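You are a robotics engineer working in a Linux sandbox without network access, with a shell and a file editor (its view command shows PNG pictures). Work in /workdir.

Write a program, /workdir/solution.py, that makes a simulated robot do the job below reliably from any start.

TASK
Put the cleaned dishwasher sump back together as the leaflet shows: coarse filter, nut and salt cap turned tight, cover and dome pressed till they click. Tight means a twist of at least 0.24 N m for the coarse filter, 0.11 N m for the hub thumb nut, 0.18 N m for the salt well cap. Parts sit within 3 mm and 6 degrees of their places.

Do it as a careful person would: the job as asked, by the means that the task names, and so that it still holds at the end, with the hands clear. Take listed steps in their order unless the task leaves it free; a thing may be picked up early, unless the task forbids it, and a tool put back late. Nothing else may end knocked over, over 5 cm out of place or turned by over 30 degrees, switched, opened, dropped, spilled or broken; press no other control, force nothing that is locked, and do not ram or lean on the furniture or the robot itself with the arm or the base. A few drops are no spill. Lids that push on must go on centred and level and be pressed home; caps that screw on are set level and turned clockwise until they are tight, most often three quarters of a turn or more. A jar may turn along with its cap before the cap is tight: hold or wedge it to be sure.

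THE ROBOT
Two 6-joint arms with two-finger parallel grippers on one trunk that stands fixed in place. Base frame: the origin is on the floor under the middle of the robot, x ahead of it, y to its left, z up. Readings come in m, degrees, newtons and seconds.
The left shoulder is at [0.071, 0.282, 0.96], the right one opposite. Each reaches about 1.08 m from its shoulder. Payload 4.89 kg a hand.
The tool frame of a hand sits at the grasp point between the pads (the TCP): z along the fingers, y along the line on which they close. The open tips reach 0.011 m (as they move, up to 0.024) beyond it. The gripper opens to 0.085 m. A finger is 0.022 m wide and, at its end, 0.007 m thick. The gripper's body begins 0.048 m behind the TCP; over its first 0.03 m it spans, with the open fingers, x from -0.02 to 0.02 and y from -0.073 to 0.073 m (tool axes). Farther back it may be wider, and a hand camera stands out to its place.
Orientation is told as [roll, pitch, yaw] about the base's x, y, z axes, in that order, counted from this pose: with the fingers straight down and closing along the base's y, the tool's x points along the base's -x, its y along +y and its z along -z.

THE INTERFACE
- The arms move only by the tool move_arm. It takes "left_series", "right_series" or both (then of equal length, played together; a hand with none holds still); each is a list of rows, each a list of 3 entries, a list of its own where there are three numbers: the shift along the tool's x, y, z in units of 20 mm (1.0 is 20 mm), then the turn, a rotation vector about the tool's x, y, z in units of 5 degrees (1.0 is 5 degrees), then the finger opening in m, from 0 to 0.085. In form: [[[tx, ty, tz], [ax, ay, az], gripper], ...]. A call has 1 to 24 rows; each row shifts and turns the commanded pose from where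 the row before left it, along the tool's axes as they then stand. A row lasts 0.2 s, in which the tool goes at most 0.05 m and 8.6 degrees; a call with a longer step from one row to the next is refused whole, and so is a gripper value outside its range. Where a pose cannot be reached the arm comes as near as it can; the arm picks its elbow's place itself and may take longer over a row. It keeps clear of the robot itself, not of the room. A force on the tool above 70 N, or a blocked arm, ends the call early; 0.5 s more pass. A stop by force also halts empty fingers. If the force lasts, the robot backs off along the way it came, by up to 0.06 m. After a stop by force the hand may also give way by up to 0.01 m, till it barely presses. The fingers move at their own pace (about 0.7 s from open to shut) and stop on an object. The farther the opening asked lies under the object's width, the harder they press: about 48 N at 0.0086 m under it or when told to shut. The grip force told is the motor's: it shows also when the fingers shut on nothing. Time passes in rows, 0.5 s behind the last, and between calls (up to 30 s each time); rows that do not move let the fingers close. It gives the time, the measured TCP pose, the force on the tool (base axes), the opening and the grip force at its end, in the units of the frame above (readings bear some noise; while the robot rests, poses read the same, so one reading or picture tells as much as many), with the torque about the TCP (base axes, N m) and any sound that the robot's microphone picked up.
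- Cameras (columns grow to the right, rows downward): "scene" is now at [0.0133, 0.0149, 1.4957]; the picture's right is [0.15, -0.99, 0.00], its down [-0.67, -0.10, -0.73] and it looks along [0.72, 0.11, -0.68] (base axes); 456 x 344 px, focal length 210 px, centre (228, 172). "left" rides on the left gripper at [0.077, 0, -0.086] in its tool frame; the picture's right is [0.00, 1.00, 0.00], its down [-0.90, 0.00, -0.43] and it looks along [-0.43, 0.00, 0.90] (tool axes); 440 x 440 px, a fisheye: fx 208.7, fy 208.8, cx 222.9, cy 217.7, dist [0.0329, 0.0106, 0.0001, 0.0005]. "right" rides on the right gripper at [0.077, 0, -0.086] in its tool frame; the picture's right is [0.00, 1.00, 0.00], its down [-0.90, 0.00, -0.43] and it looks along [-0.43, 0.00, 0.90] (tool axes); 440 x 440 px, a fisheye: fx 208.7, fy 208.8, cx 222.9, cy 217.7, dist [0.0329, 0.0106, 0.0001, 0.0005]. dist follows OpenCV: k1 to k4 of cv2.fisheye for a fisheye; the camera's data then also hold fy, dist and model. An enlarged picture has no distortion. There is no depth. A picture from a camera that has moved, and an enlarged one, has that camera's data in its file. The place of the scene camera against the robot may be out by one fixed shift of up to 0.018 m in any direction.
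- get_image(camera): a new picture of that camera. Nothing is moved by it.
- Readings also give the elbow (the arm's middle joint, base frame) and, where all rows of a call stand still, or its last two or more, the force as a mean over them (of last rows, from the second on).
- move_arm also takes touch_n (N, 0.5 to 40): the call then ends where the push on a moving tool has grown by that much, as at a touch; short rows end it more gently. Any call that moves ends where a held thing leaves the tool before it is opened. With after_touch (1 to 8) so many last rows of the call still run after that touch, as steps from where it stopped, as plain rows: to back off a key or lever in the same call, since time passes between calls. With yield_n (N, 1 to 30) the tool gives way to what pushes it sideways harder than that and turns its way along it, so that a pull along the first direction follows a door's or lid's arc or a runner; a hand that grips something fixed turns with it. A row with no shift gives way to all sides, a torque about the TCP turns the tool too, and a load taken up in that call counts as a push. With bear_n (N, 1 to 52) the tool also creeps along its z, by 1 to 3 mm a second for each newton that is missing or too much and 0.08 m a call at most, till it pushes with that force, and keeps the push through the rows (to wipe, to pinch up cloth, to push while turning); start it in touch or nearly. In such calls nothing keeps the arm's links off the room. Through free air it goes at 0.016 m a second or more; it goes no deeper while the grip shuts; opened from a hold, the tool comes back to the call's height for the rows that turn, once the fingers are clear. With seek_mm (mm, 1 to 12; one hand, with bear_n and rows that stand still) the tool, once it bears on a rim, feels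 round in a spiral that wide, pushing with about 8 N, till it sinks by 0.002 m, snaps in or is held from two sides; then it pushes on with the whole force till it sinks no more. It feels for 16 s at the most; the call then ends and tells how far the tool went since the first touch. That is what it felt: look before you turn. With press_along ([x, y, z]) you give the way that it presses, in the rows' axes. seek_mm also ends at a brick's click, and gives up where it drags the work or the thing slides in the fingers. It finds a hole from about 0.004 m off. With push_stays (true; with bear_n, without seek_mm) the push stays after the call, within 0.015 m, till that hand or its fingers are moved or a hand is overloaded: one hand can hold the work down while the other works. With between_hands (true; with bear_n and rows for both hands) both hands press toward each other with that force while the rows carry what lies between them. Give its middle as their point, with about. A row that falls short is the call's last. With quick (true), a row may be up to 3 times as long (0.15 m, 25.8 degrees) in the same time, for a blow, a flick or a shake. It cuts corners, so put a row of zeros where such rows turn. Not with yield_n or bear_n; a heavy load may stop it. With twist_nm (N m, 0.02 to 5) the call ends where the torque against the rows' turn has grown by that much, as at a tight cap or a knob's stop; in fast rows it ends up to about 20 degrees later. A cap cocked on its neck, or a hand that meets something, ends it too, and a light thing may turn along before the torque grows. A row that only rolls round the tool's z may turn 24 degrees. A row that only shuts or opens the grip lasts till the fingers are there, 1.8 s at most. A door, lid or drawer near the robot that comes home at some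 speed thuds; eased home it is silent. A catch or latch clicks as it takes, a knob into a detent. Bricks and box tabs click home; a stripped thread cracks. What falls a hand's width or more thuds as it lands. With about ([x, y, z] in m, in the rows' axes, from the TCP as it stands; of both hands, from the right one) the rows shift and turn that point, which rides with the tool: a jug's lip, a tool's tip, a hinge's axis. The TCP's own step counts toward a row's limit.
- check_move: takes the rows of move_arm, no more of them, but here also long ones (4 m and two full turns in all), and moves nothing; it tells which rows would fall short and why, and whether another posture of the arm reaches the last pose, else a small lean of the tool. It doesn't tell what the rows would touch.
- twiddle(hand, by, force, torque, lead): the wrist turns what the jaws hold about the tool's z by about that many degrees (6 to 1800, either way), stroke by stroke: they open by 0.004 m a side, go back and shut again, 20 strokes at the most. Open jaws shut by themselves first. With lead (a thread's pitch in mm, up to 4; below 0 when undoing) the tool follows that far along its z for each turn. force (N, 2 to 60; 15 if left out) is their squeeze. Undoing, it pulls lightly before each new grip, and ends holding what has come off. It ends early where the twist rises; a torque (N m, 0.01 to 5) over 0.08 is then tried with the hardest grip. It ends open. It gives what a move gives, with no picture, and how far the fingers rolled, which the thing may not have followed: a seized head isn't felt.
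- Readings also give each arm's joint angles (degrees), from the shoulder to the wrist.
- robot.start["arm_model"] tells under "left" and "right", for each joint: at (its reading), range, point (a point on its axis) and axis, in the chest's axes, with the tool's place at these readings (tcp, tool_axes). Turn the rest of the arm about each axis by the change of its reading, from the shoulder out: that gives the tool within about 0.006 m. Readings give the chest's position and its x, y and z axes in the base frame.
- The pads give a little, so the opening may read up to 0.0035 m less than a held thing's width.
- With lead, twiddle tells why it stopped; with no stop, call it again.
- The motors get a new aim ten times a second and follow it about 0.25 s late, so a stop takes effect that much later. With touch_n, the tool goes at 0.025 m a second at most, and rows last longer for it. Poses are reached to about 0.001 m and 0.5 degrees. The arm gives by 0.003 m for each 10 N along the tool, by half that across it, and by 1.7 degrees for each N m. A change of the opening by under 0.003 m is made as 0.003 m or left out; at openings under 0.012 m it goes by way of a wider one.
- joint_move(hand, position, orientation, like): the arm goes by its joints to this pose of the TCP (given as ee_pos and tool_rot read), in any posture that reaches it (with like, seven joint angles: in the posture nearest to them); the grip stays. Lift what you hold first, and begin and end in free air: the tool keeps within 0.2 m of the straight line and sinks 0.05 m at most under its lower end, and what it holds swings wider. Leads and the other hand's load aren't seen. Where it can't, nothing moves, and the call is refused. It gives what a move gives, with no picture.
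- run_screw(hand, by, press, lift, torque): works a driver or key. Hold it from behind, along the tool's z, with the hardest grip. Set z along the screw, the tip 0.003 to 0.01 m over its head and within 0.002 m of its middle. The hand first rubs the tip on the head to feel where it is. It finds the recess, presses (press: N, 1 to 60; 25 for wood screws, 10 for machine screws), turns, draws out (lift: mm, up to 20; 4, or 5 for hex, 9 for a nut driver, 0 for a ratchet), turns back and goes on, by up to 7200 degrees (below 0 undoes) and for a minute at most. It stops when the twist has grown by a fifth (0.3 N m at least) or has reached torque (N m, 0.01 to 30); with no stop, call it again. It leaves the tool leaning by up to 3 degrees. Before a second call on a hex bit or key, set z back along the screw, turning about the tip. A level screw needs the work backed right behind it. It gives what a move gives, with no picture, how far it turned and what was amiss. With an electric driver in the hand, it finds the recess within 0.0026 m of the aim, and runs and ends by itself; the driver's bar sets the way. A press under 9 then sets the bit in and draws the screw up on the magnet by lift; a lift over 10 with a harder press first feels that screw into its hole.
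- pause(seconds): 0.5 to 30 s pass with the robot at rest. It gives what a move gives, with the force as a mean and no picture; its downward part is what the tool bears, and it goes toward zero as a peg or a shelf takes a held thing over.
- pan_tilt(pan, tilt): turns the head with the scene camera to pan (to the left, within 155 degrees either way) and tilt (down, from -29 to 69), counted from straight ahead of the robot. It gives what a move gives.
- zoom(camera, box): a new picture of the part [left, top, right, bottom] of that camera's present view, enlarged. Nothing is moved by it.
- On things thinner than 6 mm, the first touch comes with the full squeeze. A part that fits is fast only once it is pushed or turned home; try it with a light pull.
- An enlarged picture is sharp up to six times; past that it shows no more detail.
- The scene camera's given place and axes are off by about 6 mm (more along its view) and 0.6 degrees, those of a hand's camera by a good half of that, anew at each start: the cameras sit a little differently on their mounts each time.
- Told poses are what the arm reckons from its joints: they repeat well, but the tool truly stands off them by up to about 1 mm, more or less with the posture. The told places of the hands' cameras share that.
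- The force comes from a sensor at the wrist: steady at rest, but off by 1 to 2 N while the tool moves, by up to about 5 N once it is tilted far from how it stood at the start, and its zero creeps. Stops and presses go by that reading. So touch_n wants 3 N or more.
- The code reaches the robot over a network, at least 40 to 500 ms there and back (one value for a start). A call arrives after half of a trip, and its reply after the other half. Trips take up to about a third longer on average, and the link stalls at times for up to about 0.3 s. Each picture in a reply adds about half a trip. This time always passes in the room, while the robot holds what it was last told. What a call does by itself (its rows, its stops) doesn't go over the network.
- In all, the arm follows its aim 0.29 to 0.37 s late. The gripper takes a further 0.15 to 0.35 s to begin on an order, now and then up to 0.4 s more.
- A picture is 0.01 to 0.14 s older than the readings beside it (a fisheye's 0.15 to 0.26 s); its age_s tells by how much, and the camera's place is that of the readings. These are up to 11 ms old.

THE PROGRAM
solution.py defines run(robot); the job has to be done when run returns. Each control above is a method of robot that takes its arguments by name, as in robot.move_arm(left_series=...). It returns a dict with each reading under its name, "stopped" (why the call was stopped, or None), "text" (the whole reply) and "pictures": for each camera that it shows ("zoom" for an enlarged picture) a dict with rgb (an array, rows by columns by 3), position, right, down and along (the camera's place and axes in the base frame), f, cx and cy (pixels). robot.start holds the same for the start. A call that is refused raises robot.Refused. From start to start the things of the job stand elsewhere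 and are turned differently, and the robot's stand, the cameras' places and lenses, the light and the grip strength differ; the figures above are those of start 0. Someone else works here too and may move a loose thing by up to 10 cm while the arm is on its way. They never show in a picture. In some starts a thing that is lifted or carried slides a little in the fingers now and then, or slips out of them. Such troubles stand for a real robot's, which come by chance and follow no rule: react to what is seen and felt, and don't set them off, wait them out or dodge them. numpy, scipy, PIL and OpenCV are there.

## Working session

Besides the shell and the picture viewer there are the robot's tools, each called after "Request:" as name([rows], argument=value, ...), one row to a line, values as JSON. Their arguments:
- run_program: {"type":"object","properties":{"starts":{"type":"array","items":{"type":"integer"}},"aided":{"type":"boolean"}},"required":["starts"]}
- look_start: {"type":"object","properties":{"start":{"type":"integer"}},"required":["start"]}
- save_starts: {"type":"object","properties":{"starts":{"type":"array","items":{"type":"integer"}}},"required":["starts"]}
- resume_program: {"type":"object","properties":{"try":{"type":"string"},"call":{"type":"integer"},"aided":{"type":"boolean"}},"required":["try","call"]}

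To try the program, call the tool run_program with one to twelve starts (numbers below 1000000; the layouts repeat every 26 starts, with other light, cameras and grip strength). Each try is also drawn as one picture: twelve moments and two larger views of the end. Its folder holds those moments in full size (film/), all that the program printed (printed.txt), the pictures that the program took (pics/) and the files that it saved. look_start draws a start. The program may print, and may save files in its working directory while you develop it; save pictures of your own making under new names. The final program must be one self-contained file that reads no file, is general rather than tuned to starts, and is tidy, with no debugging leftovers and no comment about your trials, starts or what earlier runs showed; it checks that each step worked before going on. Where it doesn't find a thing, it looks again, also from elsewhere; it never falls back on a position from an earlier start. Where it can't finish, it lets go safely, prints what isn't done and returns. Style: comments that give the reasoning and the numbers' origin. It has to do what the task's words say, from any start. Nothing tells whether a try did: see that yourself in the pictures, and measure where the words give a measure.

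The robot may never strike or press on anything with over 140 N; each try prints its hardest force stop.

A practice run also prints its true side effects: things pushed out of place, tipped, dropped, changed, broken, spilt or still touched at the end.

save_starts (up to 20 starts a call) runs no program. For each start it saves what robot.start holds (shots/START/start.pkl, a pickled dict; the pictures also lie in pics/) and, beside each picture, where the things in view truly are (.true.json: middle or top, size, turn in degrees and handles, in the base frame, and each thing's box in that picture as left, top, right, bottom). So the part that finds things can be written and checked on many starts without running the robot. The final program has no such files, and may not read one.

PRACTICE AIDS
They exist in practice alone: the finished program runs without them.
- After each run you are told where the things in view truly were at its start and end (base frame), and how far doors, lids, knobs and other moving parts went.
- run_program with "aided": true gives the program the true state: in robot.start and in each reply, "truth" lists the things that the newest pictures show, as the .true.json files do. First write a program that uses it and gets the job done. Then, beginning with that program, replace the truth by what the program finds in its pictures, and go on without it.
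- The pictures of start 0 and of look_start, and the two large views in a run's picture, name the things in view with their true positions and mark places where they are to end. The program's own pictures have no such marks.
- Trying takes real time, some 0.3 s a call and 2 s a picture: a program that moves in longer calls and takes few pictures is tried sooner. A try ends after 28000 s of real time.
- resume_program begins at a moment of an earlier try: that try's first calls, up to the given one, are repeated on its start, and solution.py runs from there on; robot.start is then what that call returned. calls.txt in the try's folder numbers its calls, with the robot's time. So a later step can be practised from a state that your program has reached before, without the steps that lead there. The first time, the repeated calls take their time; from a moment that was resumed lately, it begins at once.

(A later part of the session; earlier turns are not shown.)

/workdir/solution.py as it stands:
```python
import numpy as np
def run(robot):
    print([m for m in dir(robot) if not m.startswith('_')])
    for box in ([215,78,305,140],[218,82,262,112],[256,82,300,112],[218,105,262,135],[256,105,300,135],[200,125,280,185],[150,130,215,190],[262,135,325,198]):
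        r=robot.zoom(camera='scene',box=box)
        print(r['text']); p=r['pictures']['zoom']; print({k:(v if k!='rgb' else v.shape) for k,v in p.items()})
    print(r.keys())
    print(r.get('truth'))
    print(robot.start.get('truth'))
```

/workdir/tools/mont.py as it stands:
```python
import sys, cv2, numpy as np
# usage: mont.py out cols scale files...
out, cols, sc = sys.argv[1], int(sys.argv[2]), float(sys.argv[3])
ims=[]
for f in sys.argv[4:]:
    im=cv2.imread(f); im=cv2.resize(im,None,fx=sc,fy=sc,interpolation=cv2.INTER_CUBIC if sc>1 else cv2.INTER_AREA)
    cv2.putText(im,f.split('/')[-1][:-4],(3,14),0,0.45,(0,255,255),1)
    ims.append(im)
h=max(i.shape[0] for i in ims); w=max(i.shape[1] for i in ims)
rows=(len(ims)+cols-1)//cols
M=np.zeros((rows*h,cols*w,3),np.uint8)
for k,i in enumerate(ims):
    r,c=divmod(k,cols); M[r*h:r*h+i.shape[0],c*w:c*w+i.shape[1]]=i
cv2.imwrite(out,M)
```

View /workdir/view/a.png

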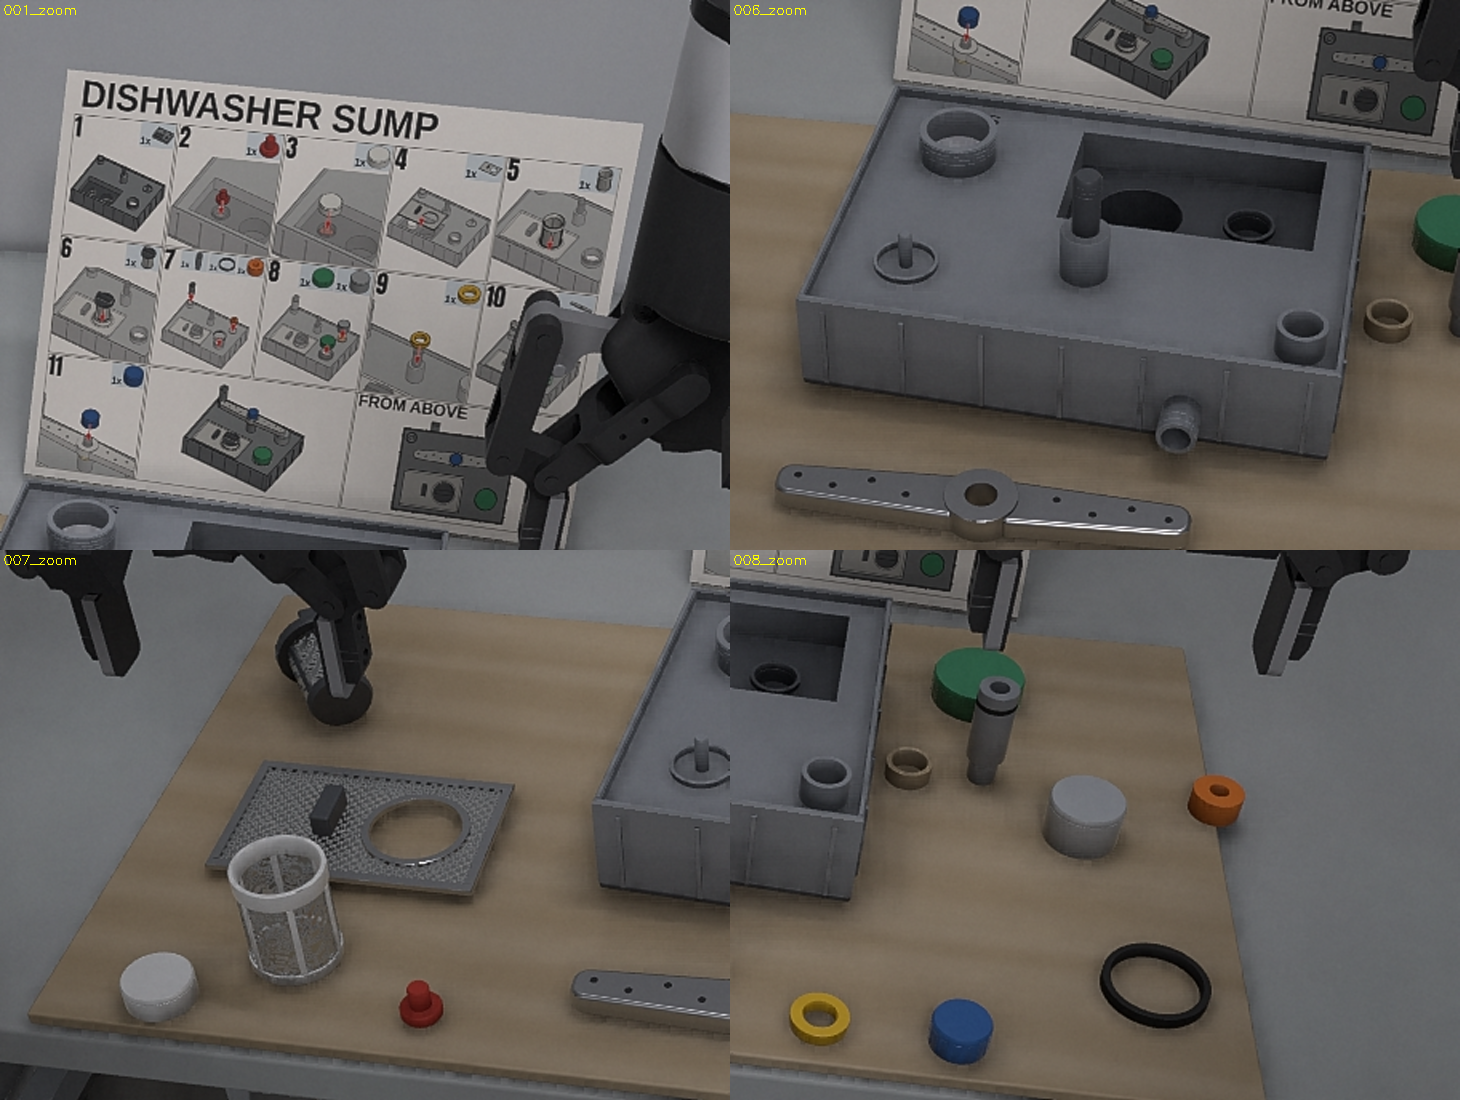

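```bash
cd /workdir; cat > tools/truth.py <<'EOF'
import json,glob,sys
def truth(s):
    d={}
    for c in ('scene','left','right'):
        for t in json.load(open(f'/workdir/shots/{s}/pics/000_{c}.true.json'))['things']:
            d[t['name']]=t
    return d
if __name__=='__main__':
    names=list(truth(0))
    for n in sorted(set(sum([list(truth(s)) for s in range(13)],[]))):
        print(n)
        for s in range(13):
            t=truth(s).get(n)
            if t: print('  ',s,t['centre'],t['size'],t['yaw'],t['tilt'],t['foot_top_z'], {k:v for k,v in t.items() if k not in('name','centre','size','yaw','tilt','foot_top_z','box')} or '')
EOF
python3 tools/truth.py; python3 tools/mont.py view/a.png 4 1 $(for s in 0 1 2 3 4 5 6 7 8 9 10 11; do echo shots/$s/pics/000_scene.png; done)
```

```text
bearing ring
   0 [0.693, -0.038, 0.753] [0.032, 0.032, 0.008] -115.0 0 [0.749, 0.757] 
   1 [0.748, -0.195, 0.753] [0.032, 0.032, 0.008] 78.0 0 [0.749, 0.757] 
   2 [0.68, -0.452, 0.753] [0.032, 0.032, 0.008] 143.0 0 [0.749, 0.757] 
   3 [0.655, -0.129, 0.753] [0.032, 0.032, 0.008] 5.0 0 [0.749, 0.757] 
   4 [0.674, -0.035, 0.753] [0.032, 0.032, 0.008] 55.0 0 [0.749, 0.757] 
   5 [0.819, -0.149, 0.753] [0.032, 0.032, 0.008] -170.0 0 [0.749, 0.757] 
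   6 [0.68, -0.22, 0.753] [0.032, 0.032, 0.008] -90.0 0 [0.749, 0.757] 
   7 [0.828, -0.354, 0.753] [0.032, 0.032, 0.008] -172.0 0 [0.749, 0.757] 
   8 [0.744, -0.338, 0.753] [0.032, 0.032, 0.008] -156.0 0 [0.749, 0.757] 
   9 [0.691, -0.019, 0.753] [0.032, 0.032, 0.008] -47.0 0 [0.749, 0.757] 
   10 [0.746, -0.146, 0.753] [0.032, 0.032, 0.008] -40.0 0 [0.749, 0.757] 
   11 [0.676, -0.173, 0.753] [0.032, 0.032, 0.008] -76.0 0 [0.749, 0.757] 
   12 [0.706, -0.24, 0.753] [0.032, 0.032, 0.008] 173.0 0 [0.749, 0.757] 
check valve
   0 [0.696, 0.319, 0.759] [0.023, 0.023, 0.021] -54.0 0 [0.749, 0.77] 
   1 [0.68, 0.441, 0.754] [0.023, 0.023, 0.021] -105.0 33 [0.738, 0.77] 
   2 [0.785, 0.302, 0.759] [0.023, 0.023, 0.021] -153.0 0 [0.749, 0.77] 
   3 [0.671, 0.215, 0.759] [0.023, 0.023, 0.021] -67.0 0 [0.749, 0.77] 
   4 [0.625, 0.426, 0.759] [0.023, 0.023, 0.021] 84.0 0 [0.749, 0.77] 
   5 [0.669, 0.343, 0.759] [0.023, 0.023, 0.021] -120.0 0 [0.749, 0.77] 
   6 [0.633, 0.353, 0.759] [0.023, 0.023, 0.021] -154.0 0 [0.749, 0.77] 
   7 [0.748, 0.273, 0.759] [0.023, 0.023, 0.021] 82.0 0 [0.749, 0.77] 
   8 [0.629, 0.274, 0.759] [0.023, 0.023, 0.021] -93.0 0 [0.749, 0.77] 
   9 [0.906, 0.339, 0.759] [0.023, 0.023, 0.021] -162.0 0 [0.749, 0.77] 
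   10 [0.729, 0.509, 0.75] [0.023, 0.023, 0.021] 96.0 0 [0.74, 0.761] 
   11 [0.697, 0.258, 0.759] [0.023, 0.023, 0.021] -148.0 0 [0.749, 0.77] 
   12 [0.657, 0.304, 0.759] [0.023, 0.023, 0.021] 25.0 0 [0.749, 0.77] 
coarse filter
   0 [0.963, 0.458, 0.773] [0.053, 0.053, 0.07] -146.0 83 [0.743, 0.804] 
   1 [0.953, 0.332, 0.773] [0.053, 0.053, 0.07] 146.0 83 [0.743, 0.804] 
   2 [0.971, 0.21, 0.773] [0.053, 0.053, 0.07] 15.0 83 [0.743, 0.804] 
   3 [0.924, 0.3, 0.773] [0.053, 0.053, 0.07] 88.0 83 [0.743, 0.804] 
   4 [0.816, 0.525, 0.77] [0.053, 0.053, 0.07] 61.0 90 [0.743, 0.796] 
   5 [0.973, 0.309, 0.773] [0.053, 0.053, 0.07] 170.0 83 [0.743, 0.804] 
   6 [0.947, 0.257, 0.773] [0.053, 0.053, 0.07] -118.0 83 [0.743, 0.804] 
   7 [0.981, 0.232, 0.773] [0.053, 0.053, 0.07] 27.0 83 [0.743, 0.804] 
   8 [0.944, 0.347, 0.773] [0.053, 0.053, 0.07] 173.0 83 [0.743, 0.804] 
   9 [0.708, 0.425, 0.773] [0.053, 0.053, 0.07] -51.0 83 [0.743, 0.804] 
   10 [0.722, 0.429, 0.773] [0.053, 0.053, 0.07] 110.0 83 [0.743, 0.804] 
   11 [0.901, 0.313, 0.773] [0.053, 0.053, 0.07] -11.0 83 [0.743, 0.804] 
   12 [0.88, 0.276, 0.773] [0.053, 0.053, 0.07] 116.0 83 [0.743, 0.804] 
feed pipe
   0 [0.915, -0.13, 0.784] [0.024, 0.024, 0.07] 93.0 0 [0.749, 0.819] 
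   1 [0.625, -0.242, 0.784] [0.024, 0.024, 0.07] 170.0 0 [0.749, 0.819] 
   2 [1.01, -0.322, 0.784] [0.024, 0.024, 0.07] -150.0 0 [0.749, 0.819] 
   3 [0.935, -0.291, 0.784] [0.024, 0.024, 0.07] -7.0 0 [0.749, 0.819] 
   4 [0.674, -0.261, 0.784] [0.024, 0.024, 0.07] 152.0 0 [0.749, 0.819] 
   5 [0.897, -0.196, 0.784] [0.024, 0.024, 0.07] -14.0 0 [0.749, 0.819] 
   6 [0.822, -0.337, 0.784] [0.024, 0.024, 0.07] 82.0 0 [0.749, 0.819] 
   7 [0.892, -0.329, 0.784] [0.024, 0.024, 0.07] -27.0 0 [0.749, 0.819] 
   8 [0.965, -0.179, 0.784] [0.024, 0.024, 0.07] 179.0 0 [0.749, 0.819] 
   9 [1.013, -0.087, 0.784] [0.024, 0.024, 0.07] -29.0 0 [0.749, 0.819] 
   10 [0.86, -0.305, 0.784] [0.024, 0.024, 0.07] -163.0 0 [0.749, 0.819] 
   11 [0.875, -0.14, 0.784] [0.024, 0.024, 0.07] 39.0 0 [0.749, 0.819] 
   12 [0.946, -0.284, 0.784] [0.024, 0.024, 0.07] 160.0 0 [0.749, 0.819] 
fine filter
   0 [0.73, 0.4, 0.782] [0.051, 0.051, 0.066] -90.0 0 [0.749, 0.815] 
   1 [0.662, 0.229, 0.782] [0.051, 0.051, 0.066] 157.0 0 [0.749, 0.815] 
   2 [0.744, 0.176, 0.782] [0.051, 0.051, 0.066] -169.0 0 [0.749, 0.815] 
   3 [0.642, 0.299, 0.782] [0.051, 0.051, 0.066] 105.0 0 [0.749, 0.815] 
   4 [0.649, 0.344, 0.782] [0.051, 0.051, 0.066] 29.0 0 [0.749, 0.815] 
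   5 [0.73, 0.29, 0.782] [0.051, 0.051, 0.066] 103.0 0 [0.749, 0.815] 
   6 [0.68, 0.25, 0.782] [0.051, 0.051, 0.066] -90.0 0 [0.749, 0.815] 
   7 [0.654, 0.413, 0.782] [0.051, 0.051, 0.066] -135.0 0 [0.749, 0.815] 
   8 [0.906, 0.232, 0.782] [0.051, 0.051, 0.066] 81.0 0 [0.749, 0.815] 
   9 [0.793, 0.367, 0.782] [0.051, 0.051, 0.066] -172.0 0 [0.749, 0.815] 
   10 [0.842, 0.534, 0.765] [0.051, 0.051, 0.066] 171.0 90 [0.73, 0.8] 
   11 [0.73, 0.35, 0.782] [0.051, 0.051, 0.066] -90.0 0 [0.749, 0.815] 
   12 [0.967, 0.231, 0.782] [0.051, 0.051, 0.066] 85.0 0 [0.749, 0.815] 
float
   0 [0.905, -0.269, 0.757] [0.03, 0.03, 0.016] 119.0 0 [0.749, 0.765] 
   1 [0.973, -0.16, 0.757] [0.03, 0.03, 0.016] -149.0 0 [0.749, 0.765] 
   2 [0.969, -0.261, 0.757] [0.03, 0.03, 0.016] -136.0 0 [0.749, 0.765] 
   3 [0.661, -0.191, 0.757] [0.03, 0.03, 0.016] 87.0 0 [0.749, 0.765] 
   4 [0.776, -0.175, 0.757] [0.03, 0.03, 0.016] 141.0 0 [0.749, 0.765] 
   5 [0.877, -0.284, 0.757] [0.03, 0.03, 0.016] 121.0 0 [0.749, 0.765] 
   6 [0.795, -0.427, 0.754] [0.03, 0.03, 0.016] -77.0 30 [0.738, 0.77] 
   7 [0.723, -0.322, 0.757] [0.03, 0.03, 0.016] -171.0 0 [0.749, 0.765] 
   8 [0.923, -0.164, 0.757] [0.03, 0.03, 0.016] -175.0 0 [0.749, 0.765] 
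   9 [0.679, -0.153, 0.757] [0.03, 0.03, 0.016] 103.0 0 [0.749, 0.765] 
   10 [0.783, -0.225, 0.757] [0.03, 0.03, 0.016] 164.0 0 [0.749, 0.765] 
   11 [0.745, -0.176, 0.757] [0.03, 0.03, 0.016] 59.0 0 [0.749, 0.765] 
   12 [0.671, -0.18, 0.757] [0.03, 0.03, 0.016] 130.0 0 [0.749, 0.765] 
float dome
   0 [0.87, -0.187, 0.763] [0.044, 0.044, 0.029] 172.0 0 [0.749, 0.778] 
   1 [0.775, -0.298, 0.763] [0.044, 0.044, 0.029] 72.0 0 [0.749, 0.778] 
   2 [0.742, -0.379, 0.763] [0.044, 0.044, 0.029] -177.0 0 [0.749, 0.778] 
   3 [0.663, -0.347, 0.763] [0.044, 0.044, 0.029] 11.0 0 [0.749, 0.778] 
   4 [0.75, -0.073, 0.763] [0.044, 0.044, 0.029] -138.0 0 [0.749, 0.778] 
   5 [0.76, -0.185, 0.763] [0.044, 0.044, 0.029] 168.0 0 [0.749, 0.778] 
   6 [0.728, -0.43, 0.761] [0.044, 0.044, 0.029] 119.0 19 [0.737, 0.785] 
   7 [0.651, -0.311, 0.763] [0.044, 0.044, 0.029] 79.0 0 [0.749, 0.778] 
   8 [0.864, -0.34, 0.763] [0.044, 0.044, 0.029] -17.0 0 [0.749, 0.778] 
   9 [0.982, -0.192, 0.763] [0.044, 0.044, 0.029] -1.0 0 [0.749, 0.778] 
   10 [0.924, -0.318, 0.763] [0.044, 0.044, 0.029] -109.0 0 [0.749, 0.778] 
   11 [0.717, -0.311, 0.763] [0.044, 0.044, 0.029] 57.0 0 [0.749, 0.778] 
   12 [0.68, -0.31, 0.763] [0.044, 0.044, 0.029] -90.0 0 [0.749, 0.778] 
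hub thumb nut
   0 [0.691, -0.112, 0.758] [0.032, 0.032, 0.018] 20.0 0 [0.749, 0.767] 
   1 [0.832, -0.172, 0.758] [0.032, 0.032, 0.018] 52.0 0 [0.749, 0.767] 
   2 [0.699, -0.219, 0.758] [0.032, 0.032, 0.018] 30.0 0 [0.749, 0.767] 
   3 [0.68, -0.24, 0.758] [0.032, 0.032, 0.018] -90.0 0 [0.749, 0.767] 
   4 [0.717, -0.14, 0.758] [0.032, 0.032, 0.018] 22.0 0 [0.749, 0.767] 
   5 [0.803, -0.264, 0.758] [0.032, 0.032, 0.018] 168.0 0 [0.749, 0.767] 
   6 [0.873, -0.407, 0.758] [0.032, 0.032, 0.018] -134.0 0 [0.749, 0.767] 
   7 [0.695, -0.19, 0.758] [0.032, 0.032, 0.018] 139.0 0 [0.749, 0.767] 
   8 [0.665, -0.202, 0.758] [0.032, 0.032, 0.018] 138.0 0 [0.749, 0.767] 
   9 [0.728, -0.102, 0.758] [0.032, 0.032, 0.018] 73.0 0 [0.749, 0.767] 
   10 [0.977, -0.198, 0.758] [0.032, 0.032, 0.018] -26.0 0 [0.749, 0.767] 
   11 [0.876, -0.192, 0.758] [0.032, 0.032, 0.018] -43.0 0 [0.749, 0.767] 
   12 [0.737, -0.378, 0.755] [0.032, 0.032, 0.018] -102.0 27 [0.739, 0.772] 
pump cover
   0 [0.688, 0.462, 0.757] [0.039, 0.039, 0.016] 83.0 0 [0.749, 0.764] 
   1 [0.876, 0.24, 0.757] [0.039, 0.039, 0.016] -127.0 0 [0.749, 0.764] 
   2 [0.681, 0.296, 0.757] [0.039, 0.039, 0.016] 119.0 0 [0.749, 0.764] 
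   3 [0.641, 0.397, 0.757] [0.039, 0.039, 0.016] -93.0 0 [0.749, 0.764] 
   4 [0.896, 0.413, 0.757] [0.039, 0.039, 0.016] 7.0 0 [0.749, 0.764] 
   5 [0.747, 0.378, 0.757] [0.039, 0.039, 0.016] 97.0 0 [0.749, 0.764] 
   6 [0.831, 0.215, 0.757] [0.039, 0.039, 0.016] -104.0 0 [0.749, 0.764] 
   7 [0.81, 0.265, 0.757] [0.039, 0.039, 0.016] 93.0 0 [0.749, 0.764] 
   8 [0.638, 0.393, 0.757] [0.039, 0.039, 0.016] -96.0 0 [0.749, 0.764] 
   9 [0.718, 0.503, 0.757] [0.039, 0.039, 0.016] -118.0 0 [0.749, 0.764] 
   10 [0.924, 0.394, 0.757] [0.039, 0.039, 0.016] -15.0 0 [0.749, 0.764] 
   11 [0.722, 0.489, 0.754] [0.039, 0.039, 0.016] -108.0 20 [0.738, 0.77] 
   12 [0.676, 0.218, 0.757] [0.039, 0.039, 0.016] -178.0 0 [0.749, 0.764] 
salt seal
   0 [0.746, -0.219, 0.753] [0.058, 0.058, 0.008] 67.0 0 [0.749, 0.757] 
   1 [0.9, -0.35, 0.753] [0.058, 0.058, 0.008] 109.0 0 [0.749, 0.757] 
   2 [0.82, -0.31, 0.753] [0.058, 0.058, 0.008] -90.0 0 [0.749, 0.757] 
   3 [0.855, -0.369, 0.753] [0.058, 0.058, 0.008] 100.0 0 [0.749, 0.757] 
   4 [0.975, -0.094, 0.753] [0.058, 0.058, 0.008] 58.0 0 [0.749, 0.757] 
   5 [1.011, -0.127, 0.753] [0.058, 0.058, 0.008] 129.0 0 [0.749, 0.757] 
   6 [0.686, -0.34, 0.753] [0.058, 0.058, 0.008] -2.0 0 [0.749, 0.757] 
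   7 [0.833, -0.252, 0.753] [0.058, 0.058, 0.008] 126.0 0 [0.749, 0.757] 
   8 [0.77, -0.21, 0.753] [0.058, 0.058, 0.008] -90.0 0 [0.749, 0.757] 
   9 [0.814, -0.1, 0.753] [0.058, 0.058, 0.008] -55.0 0 [0.749, 0.757] 
   10 [0.827, -0.124, 0.753] [0.058, 0.058, 0.008] 164.0 0 [0.749, 0.757] 
   11 [1.015, -0.146, 0.753] [0.058, 0.058, 0.008] 50.0 0 [0.749, 0.757] 
   12 [0.786, -0.179, 0.753] [0.058, 0.058, 0.008] 105.0 0 [0.749, 0.757] 
salt well cap
   0 [0.998, -0.129, 0.758] [0.058, 0.058, 0.019] -128.0 0 [0.749, 0.768] 
   1 [0.895, -0.257, 0.758] [0.058, 0.058, 0.019] -72.0 0 [0.749, 0.768] 
   2 [0.936, -0.39, 0.758] [0.058, 0.058, 0.019] -163.0 0 [0.749, 0.768] 
   3 [0.816, -0.216, 0.758] [0.058, 0.058, 0.019] -50.0 0 [0.749, 0.768] 
   4 [0.865, -0.242, 0.758] [0.058, 0.058, 0.019] 47.0 0 [0.749, 0.768] 
   5 [0.995, -0.232, 0.758] [0.058, 0.058, 0.019] 37.0 0 [0.749, 0.768] 
   6 [0.909, -0.329, 0.758] [0.058, 0.058, 0.019] 35.0 0 [0.749, 0.768] 
   7 [0.942, -0.248, 0.758] [0.058, 0.058, 0.019] 174.0 0 [0.749, 0.768] 
   8 [0.952, -0.281, 0.758] [0.058, 0.058, 0.019] -150.0 0 [0.749, 0.768] 
   9 [0.91, -0.222, 0.758] [0.058, 0.058, 0.019] -14.0 0 [0.749, 0.768] 
   10 [1.014, -0.119, 0.758] [0.058, 0.058, 0.019] 176.0 0 [0.749, 0.768] 
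   11 [0.995, -0.272, 0.758] [0.058, 0.058, 0.019] -110.0 0 [0.749, 0.768] 
   12 [0.81, -0.352, 0.758] [0.058, 0.058, 0.019] -167.0 0 [0.749, 0.768] 
short spray arm
   0 [0.72, 0.13, 0.757] [0.224, 0.04, 0.016] -90.0 0 [0.749, 0.765] 
   1 [0.67, 0.03, 0.757] [0.224, 0.04, 0.016] -90.0 0 [0.749, 0.765] 
   2 [0.72, -0.07, 0.757] [0.224, 0.04, 0.016] -90.0 0 [0.749, 0.765] 
   3 [0.655, 0.062, 0.757] [0.224, 0.04, 0.016] -90.0 0 [0.749, 0.765] 
   4 [0.67, 0.13, 0.757] [0.224, 0.04, 0.016] -90.0 0 [0.749, 0.765] 
   5 [0.696, 0.048, 0.757] [0.224, 0.04, 0.016] 79.0 0 [0.749, 0.765] 
   6 [0.67, -0.02, 0.757] [0.224, 0.04, 0.016] -90.0 0 [0.749, 0.765] 
   7 [0.67, 0.03, 0.757] [0.224, 0.04, 0.016] -90.0 0 [0.749, 0.765] 
   8 [0.678, 0.074, 0.757] [0.224, 0.04, 0.016] 91.0 0 [0.749, 0.765] 
   9 [0.72, 0.13, 0.757] [0.224, 0.04, 0.016] -90.0 0 [0.749, 0.765] 
   10 [0.72, 0.08, 0.757] [0.224, 0.04, 0.016] -90.0 0 [0.749, 0.765] 
   11 [0.72, 0.08, 0.757] [0.224, 0.04, 0.016] -90.0 0 [0.749, 0.765] 
   12 [0.68, -0.024, 0.757] [0.224, 0.04, 0.016] 91.0 0 [0.749, 0.765] 
sump board
   6 [0.82, -0.02, 0.75] [0.8, 0.41, 0.021] -90.0 0 [0.74, 0.761] 
   7 [0.82, 0.03, 0.75] [0.8, 0.41, 0.021] -90.0 0 [0.74, 0.761] 
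   10 [0.87, 0.08, 0.75] [0.8, 0.41, 0.021] -90.0 0 [0.74, 0.761] 
sump pan
   0 [0.894, 0.091, 0.812] [0.3, 0.244, 0.127] 86.0 0 [0.749, 0.876] 
   1 [0.847, 0.03, 0.812] [0.3, 0.244, 0.127] -90.0 0 [0.749, 0.876] 
   2 [0.897, -0.07, 0.812] [0.3, 0.244, 0.127] -90.0 0 [0.749, 0.876] 
   3 [0.847, 0.03, 0.812] [0.3, 0.244, 0.127] -90.0 0 [0.749, 0.876] 
   4 [0.847, 0.13, 0.812] [0.3, 0.244, 0.127] -90.0 0 [0.749, 0.876] 
   5 [0.894, 0.097, 0.812] [0.3, 0.244, 0.127] -90.0 0 [0.749, 0.876] 
   6 [0.847, -0.02, 0.812] [0.3, 0.244, 0.127] -90.0 0 [0.749, 0.876] 
   7 [0.847, 0.03, 0.812] [0.3, 0.244, 0.127] -90.0 0 [0.749, 0.876] 
   8 [0.847, 0.03, 0.812] [0.3, 0.244, 0.127] -90.0 0 [0.749, 0.876] 
   9 [0.897, 0.13, 0.812] [0.3, 0.244, 0.127] -90.0 0 [0.749, 0.876] 
   10 [0.897, 0.08, 0.812] [0.3, 0.244, 0.127] -90.0 0 [0.749, 0.876] 
   11 [0.897, 0.08, 0.812] [0.3, 0.244, 0.127] -90.0 0 [0.749, 0.876] 
   12 [0.847, 0.03, 0.812] [0.3, 0.244, 0.127] -90.0 0 [0.749, 0.876] 
sump sieve
   0 [0.835, 0.395, 0.761] [0.158, 0.098, 0.024] -90.0 0 [0.749, 0.773] 
   1 [0.807, 0.393, 0.761] [0.158, 0.098, 0.024] -86.0 0 [0.749, 0.773] 
   2 [0.835, 0.195, 0.761] [0.158, 0.098, 0.024] -90.0 0 [0.749, 0.773] 
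   3 [0.785, 0.295, 0.761] [0.158, 0.098, 0.024] -90.0 0 [0.749, 0.773] 
   4 [0.785, 0.395, 0.761] [0.158, 0.098, 0.024] -90.0 0 [0.749, 0.773] 
   5 [0.899, 0.457, 0.761] [0.158, 0.098, 0.024] 22.0 0 [0.749, 0.773] 
   6 [0.818, 0.358, 0.761] [0.158, 0.098, 0.024] 101.0 0 [0.749, 0.773] 
   7 [0.836, 0.366, 0.761] [0.158, 0.098, 0.024] 4.0 0 [0.749, 0.773] 
   8 [0.744, 0.399, 0.761] [0.158, 0.098, 0.024] 108.0 0 [0.749, 0.773] 
   9 [0.874, 0.498, 0.761] [0.158, 0.098, 0.024] 40.0 0 [0.749, 0.773] 
   10 [0.835, 0.345, 0.761] [0.158, 0.098, 0.024] -90.0 0 [0.749, 0.773] 
   11 [0.876, 0.441, 0.761] [0.158, 0.098, 0.024] -26.0 0 [0.749, 0.773] 
   12 [0.841, 0.395, 0.761] [0.158, 0.098, 0.024] 3.0 0 [0.749, 0.773] 
```

View /workdir/view/a.png

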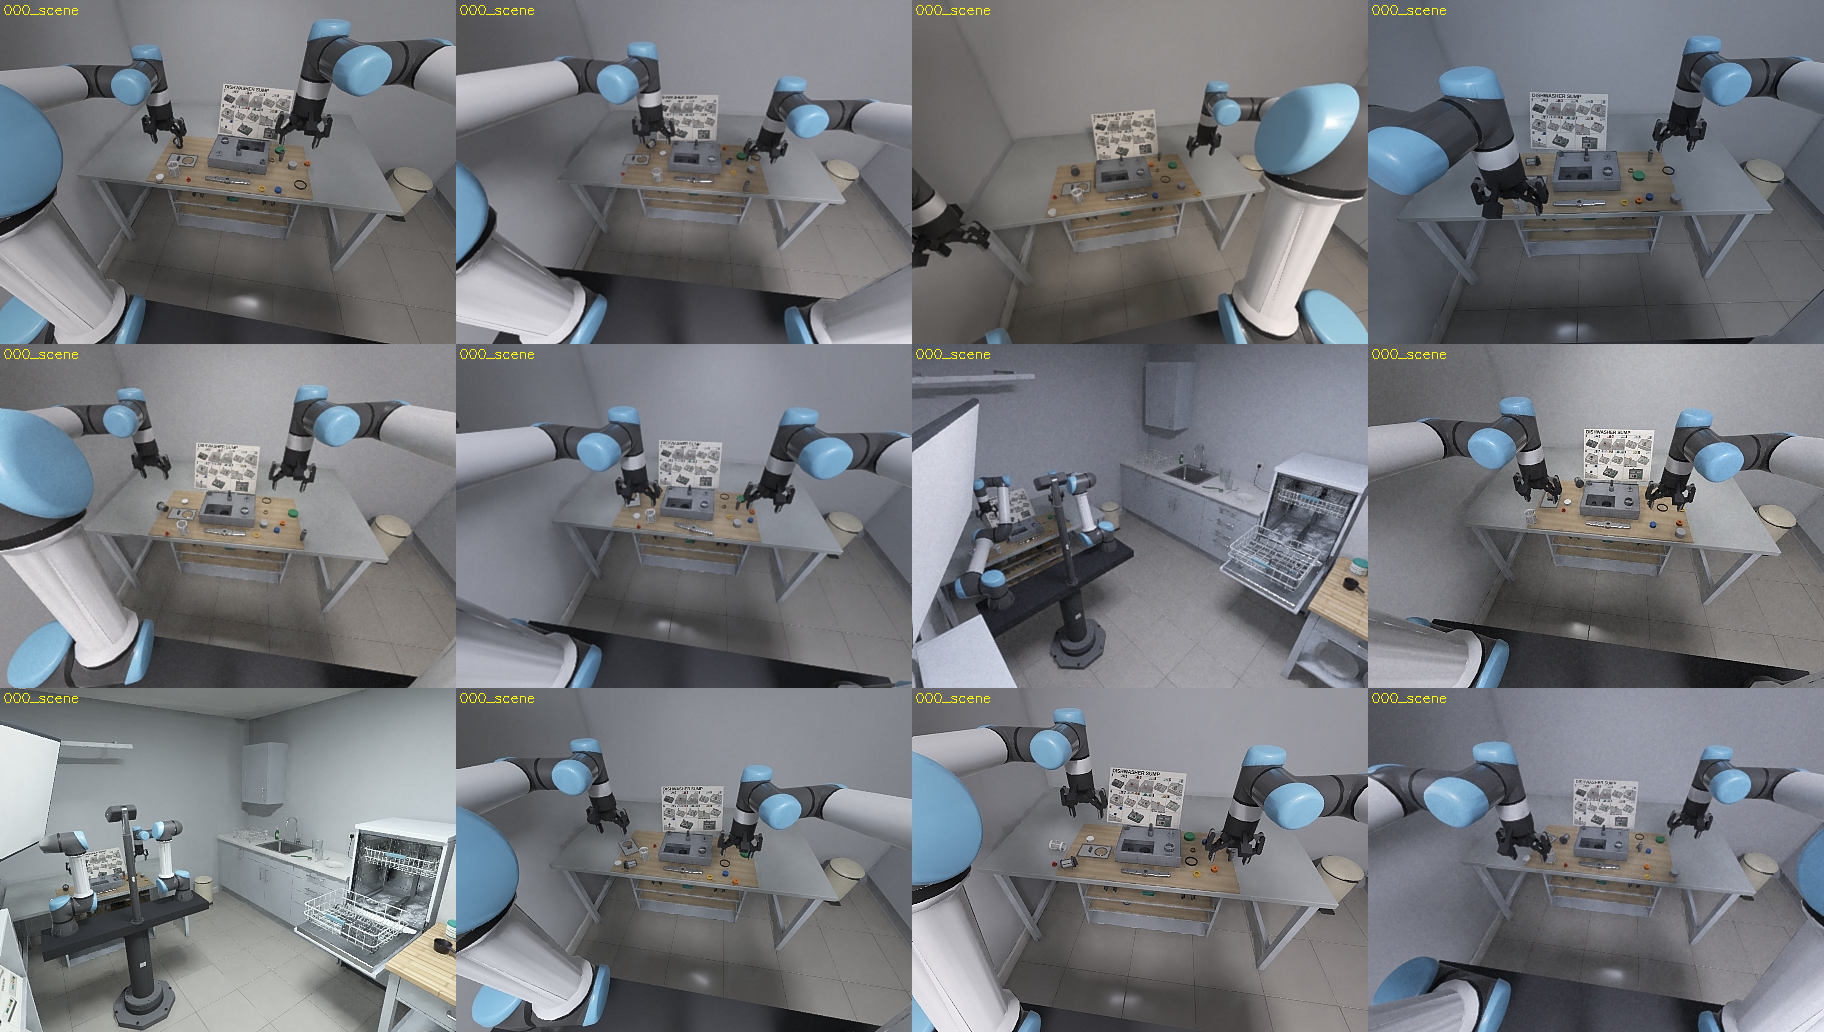

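```bash
cd /workdir; mkdir -p dev; cat > dev/base.py <<'EOF'
import math, time
import numpy as np
import cv2
from scipy.spatial.transform import Rotation as Rot
np.set_printoptions(precision=4, suppress=True, linewidth=160)
R0 = np.diag([-1.0, 1.0, -1.0])
def rpy2R(a): return Rot.from_euler('xyz', a, degrees=True).as_matrix() @ R0
def R2rpy(R): return Rot.from_matrix(R @ R0).as_euler('xyz', degrees=True)
def rotv(v): return Rot.from_rotvec(np.radians(v)).as_matrix()
def Rz(a): return rotv([0,0,a])
class Arm:
    def __init__(s, robot, side):
        s.robot, s.side = robot, side
        s.update(robot.start); s.grip = min(0.085, s.gap)
    def update(s, r):
        k = s.side
        s.r = r
        s.p = np.array(r[k+'_ee_pos']); s.R = rpy2R(r[k+'_tool_rot'])
        s.gap = r[k+'_finger_gap']; s.F = np.array(r[k+'_contact_force']); s.M=np.array(r[k+'_ft_torque']); s.gf=r[k+'_finger_force']
    def rows(s, p, R, step=0.045, turn=8.0, grip=None, start=None):
        p0, Ra = start or (s.p, s.R)
        g = s.grip if grip is None else grip
        rv = Rot.from_matrix(Ra.T @ R).as_rotvec()
        n = max(1, int(math.ceil(max(np.linalg.norm(p-p0)/step, np.degrees(np.linalg.norm(rv))/turn))))
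        out=[]
        for i in range(n):
            Ri = Ra @ Rot.from_rotvec(rv*i/n).as_matrix()
            out.append([(Ri.T @ (p-p0)/n/0.02).tolist(), (np.degrees(rv)/n/5).tolist(), g])
        return out
    def play(s, rows, **kw):
        for i in range(0, len(rows), 24):
            r = s.robot.move_arm(**{s.side+'_series': rows[i:i+24]}, **kw)
            s.update(r); s.grip = rows[min(i+23,len(rows)-1)][2]
            if r['stopped']: print('STOP', r['stopped']); break
        return r
    def go(s, p=None, R=None, step=0.045, turn=8.0, grip=None, **kw):
        p = s.p if p is None else np.array(p,float); R = s.R if R is None else R
        return s.play(s.rows(p,R,step,turn,grip), **kw)
    def hold(s, n=2, grip=None, **kw):
        return s.play([[[0,0,0],[0,0,0], s.grip if grip is None else grip]]*n, **kw)
    def zoom(s, box): return s.robot.zoom(camera=s.side, box=[int(b) for b in box])['pictures']['zoom']
    def st(s, tag=''): print(tag, s.side, 'p',s.p,'rpy',R2rpy(s.R).round(1),'gap',s.gap,'gf',s.gf,'F',s.F,'M',s.M, 't',s.r['time_s'])
CAM_P = np.array([0.077,0,-0.086])
CAM_R = np.array([[0,1,0],[-0.9026,0,-0.4305],[-0.4305,0,0.9026]]).T
def project(pic, P):
    d = np.atleast_2d(P) - pic['position']
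    x, y, z = d@pic['right'], d@pic['down'], d@pic['along']
    if pic.get('model') == 'fisheye':
        r = np.hypot(x,y)+1e-12; t = np.arctan2(r,z); k=pic['dist']
        td = t*(1+k[0]*t**2+k[1]*t**4+k[2]*t**6+k[3]*t**8)
        return np.stack([pic['cx']+pic['f']*td*x/r, pic['cy']+pic['fy']*td*y/r],-1)
    return np.stack([pic['cx']+pic['f']*x/z, pic['cy']+pic.get('fy',pic['f'])*y/z],-1)
def T(robot,name,r=None):
    for t in (r or robot.start)['truth']:
        if t['name']==name: return t
EOF
cat > dev/e1.py <<'EOF'
def run(robot):
    L, Rr = Arm(robot,'left'), Arm(robot,'right')
    t0=time.time()
    r=Rr.go([0.6,-0.4,1.1]); print(r['text'], list(r), list(r['pictures']), time.time()-t0)
    pan=T(robot,'sump pan'); c=np.array(pan['centre'])
    L.go([c[0]-0.2,c[1],1.1]); L.st()
    # look at the leaflet: camera level
    R=rpy2R([0,-45,0])
    r=L.go([c[0]-0.02,c[1],1.03],R); L.st()
    robot.get_image(camera='left')
    for v in (90,150,210,270):
        for u in (90,170,250):
            L.zoom([u,v-20,u+100,v+80])
    R=rpy2R([0,25,0])
    r=L.go([c[0]+0.02,c[1],0.97],R); L.st()
    robot.get_image(camera='left')
    for v in (100,200):
        for u in (60,160,260):
            L.zoom([u,v,u+120,v+120])
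    print(time.time()-t0)
EOF
cat dev/base.py dev/e1.py > solution.py
```

```text
(no output)
```

Request:
run_program(starts=[3], aided=true)

```text
start 3: the program ran to its end; ended at 11 s after 24 calls; force stops 0; side effects: none; picture: runs/004_start3/film.png
truly, at the start (base frame, m): sump pan middle [0.847, 0.03, 0.812], turned -90.0 degrees; check valve middle [0.671, 0.215, 0.759], turned -67.0 degrees; sump sieve middle [0.785, 0.295, 0.761], turned -90.0 degrees; fine filter middle [0.642, 0.299, 0.782], turned 105.0 degrees; bearing ring middle [0.655, -0.129, 0.753], turned 5.0 degrees; short spray arm middle [0.655, 0.062, 0.757], turned -90.0 degrees; float middle [0.661, -0.191, 0.757], turned 87.0 degrees; salt seal middle [0.855, -0.369, 0.753], turned 100.0 degrees; feed pipe middle [0.935, -0.291, 0.784], turned -7.0 degrees; pump cover middle [0.641, 0.397, 0.757], turned -93.0 degrees; coarse filter middle [0.924, 0.3, 0.773], turned 88.0 degrees; hub thumb nut middle [0.68, -0.24, 0.758], turned -90.0 degrees; float dome middle [0.663, -0.347, 0.763], turned 11.0 degrees; salt well cap middle [0.816, -0.216, 0.758], turned -50.0 degrees
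truly, at the end (base frame, m): sump pan middle [0.847, 0.03, 0.812], turned -90.0 degrees; check valve middle [0.671, 0.215, 0.759], turned -67.0 degrees; sump sieve middle [0.785, 0.295, 0.761], turned -90.0 degrees; fine filter middle [0.642, 0.299, 0.782], turned 105.0 degrees; bearing ring middle [0.655, -0.129, 0.753], turned 5.0 degrees; short spray arm middle [0.655, 0.062, 0.757], turned -90.0 degrees; float middle [0.661, -0.191, 0.757], turned 87.0 degrees; salt seal middle [0.855, -0.369, 0.753], turned 100.0 degrees; feed pipe middle [0.935, -0.291, 0.784], turned -7.0 degrees; pump cover middle [0.641, 0.397, 0.757], turned -93.0 degrees; coarse filter middle [0.924, 0.3, 0.773], turned 88.0 degrees; hub thumb nut middle [0.68, -0.24, 0.758], turned -90.0 degrees; float dome middle [0.663, -0.347, 0.763], turned 11.0 degrees; salt well cap middle [0.816, -0.216, 0.758], turned -50.0 degrees; sump board middle [0.82, 0.03, 0.75], turned -90.0 degrees; sump leaflet middle [1.151, 0.128, 0.873], turned -96.0 degrees
time_s: 1.5
left_ee_pos: [0.3467, 0.1723, 1.09]
left_tool_rot: [-0.1, 0.1, -0.1]
left_contact_force: [-0.1, 0.9, 0.0]
left_ft_torque: [-0.12, -0.02, -0.02]
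left_finger_gap: 0.0853
left_finger_force: 0.1
left_joint angles: [20.0, -18.7, 0.0, 113.2, 94.4, 89.9, 19.9]
left_elbow: [-0.0701, 0.4599, 1.363]
right_ee_pos: [0.5995, -0.3998, 1.1007]
right_tool_rot: [0.2, 0.1, -0.1]
right_contact_force: [0.7, 0.1, 0.6]
right_ft_torque: [-0.05, 0.1, 0.01]
right_finger_gap: 0.0853
right_finger_force: 0.1
right_joint angles: [-12.3, 4.5, 0.0, 91.5, 95.8, 89.9, -12.2]
right_elbow: [0.0941, -0.4199, 1.384]
right joints allow a turn about the tool's z of: [180.0, -160.0]
chest position: [0.0001, 0.0002, 0.9599]
chest axes: [[1.0, -0.0001, 0.0], [0.0001, 1.0, 0.0], [0.0, 0.0, 1.0]]
head pan, tilt: [-1.0, 41.4] ['stopped', 'text', 'time_s', 'left_ee_pos', 'left_tool_rot', 'left_contact_force', 'left_ft_torque', 'left_finger_gap', 'left_finger_force', 'left_joint angles', 'left_elbow', 'right_ee_pos', 'right_tool_rot', 'right_contact_force', 'right_ft_torque', 'right_finger_gap', 'right_finger_force', 'right_joint angles', 'right_elbow', "right joints allow a turn about the tool's z of", 'chest position', 'chest axes', 'head pan, tilt', 'truth', 'pictures'] [] 1.313671350479126
 left p [0.6472 0.0301 1.0998] rpy [ 0.   0.2 -0.2] gap 0.0853 gf 0.0 F [-0.3  0.4  0. ] M [-0.09 -0.04 -0.01] t 3.8
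 left p [0.8271 0.031  1.0305] rpy [ -0.3 -45.1   0.3] gap 0.0853 gf 0.2 F [-0.2  0.9  0. ] M [-0.1  -0.02 -0.03] t 5.8
 left p [0.8509 0.0312 0.9905] rpy [-0.4 -0.2  0.1] gap 0.0853 gf 0.1 F [0.1 0.2 0.3] M [-0.02  0.03  0.  ] t 9.9
20.37100076675415
```

```bash
cd /workdir; cat runs/004_start3/calls.txt; ls runs/004_start3/pics | grep png | tr '\n' ' '; P=runs/004_start3/pics; python3 tools/mont.py view/a.png 4 1 $P/00[1-9]*.png $P/01[0-4]*.png
```

```text
1 1.5 s move_arm
2 3.8 s move_arm
3 5.8 s move_arm
4 5.9 s get_image
5 6.0 s zoom
6 6.2 s zoom
7 6.5 s zoom
8 6.7 s zoom
9 6.8 s zoom
10 6.9 s zoom
11 7.0 s zoom
12 7.2 s zoom
13 7.3 s zoom
14 7.5 s zoom
15 7.6 s zoom
16 7.7 s zoom
17 9.9 s move_arm
18 9.9 s get_image
19 10.1 s zoom
20 10.2 s zoom
21 10.3 s zoom
22 10.5 s zoom
23 10.6 s zoom
24 10.8 s zoom
000_left.png 000_right.png 000_scene.png 005_left.png 006_zoom.png 007_zoom.png 008_zoom.png 009_zoom.png 010_zoom.png 011_zoom.png 012_zoom.png 013_zoom.png 014_zoom.png 015_zoom.png 016_zoom.png 017_zoom.png 019_left.png 020_zoom.png 021_zoom.png 022_zoom.png 023_zoom.png 024_zoom.png 025_zoom.png 
```

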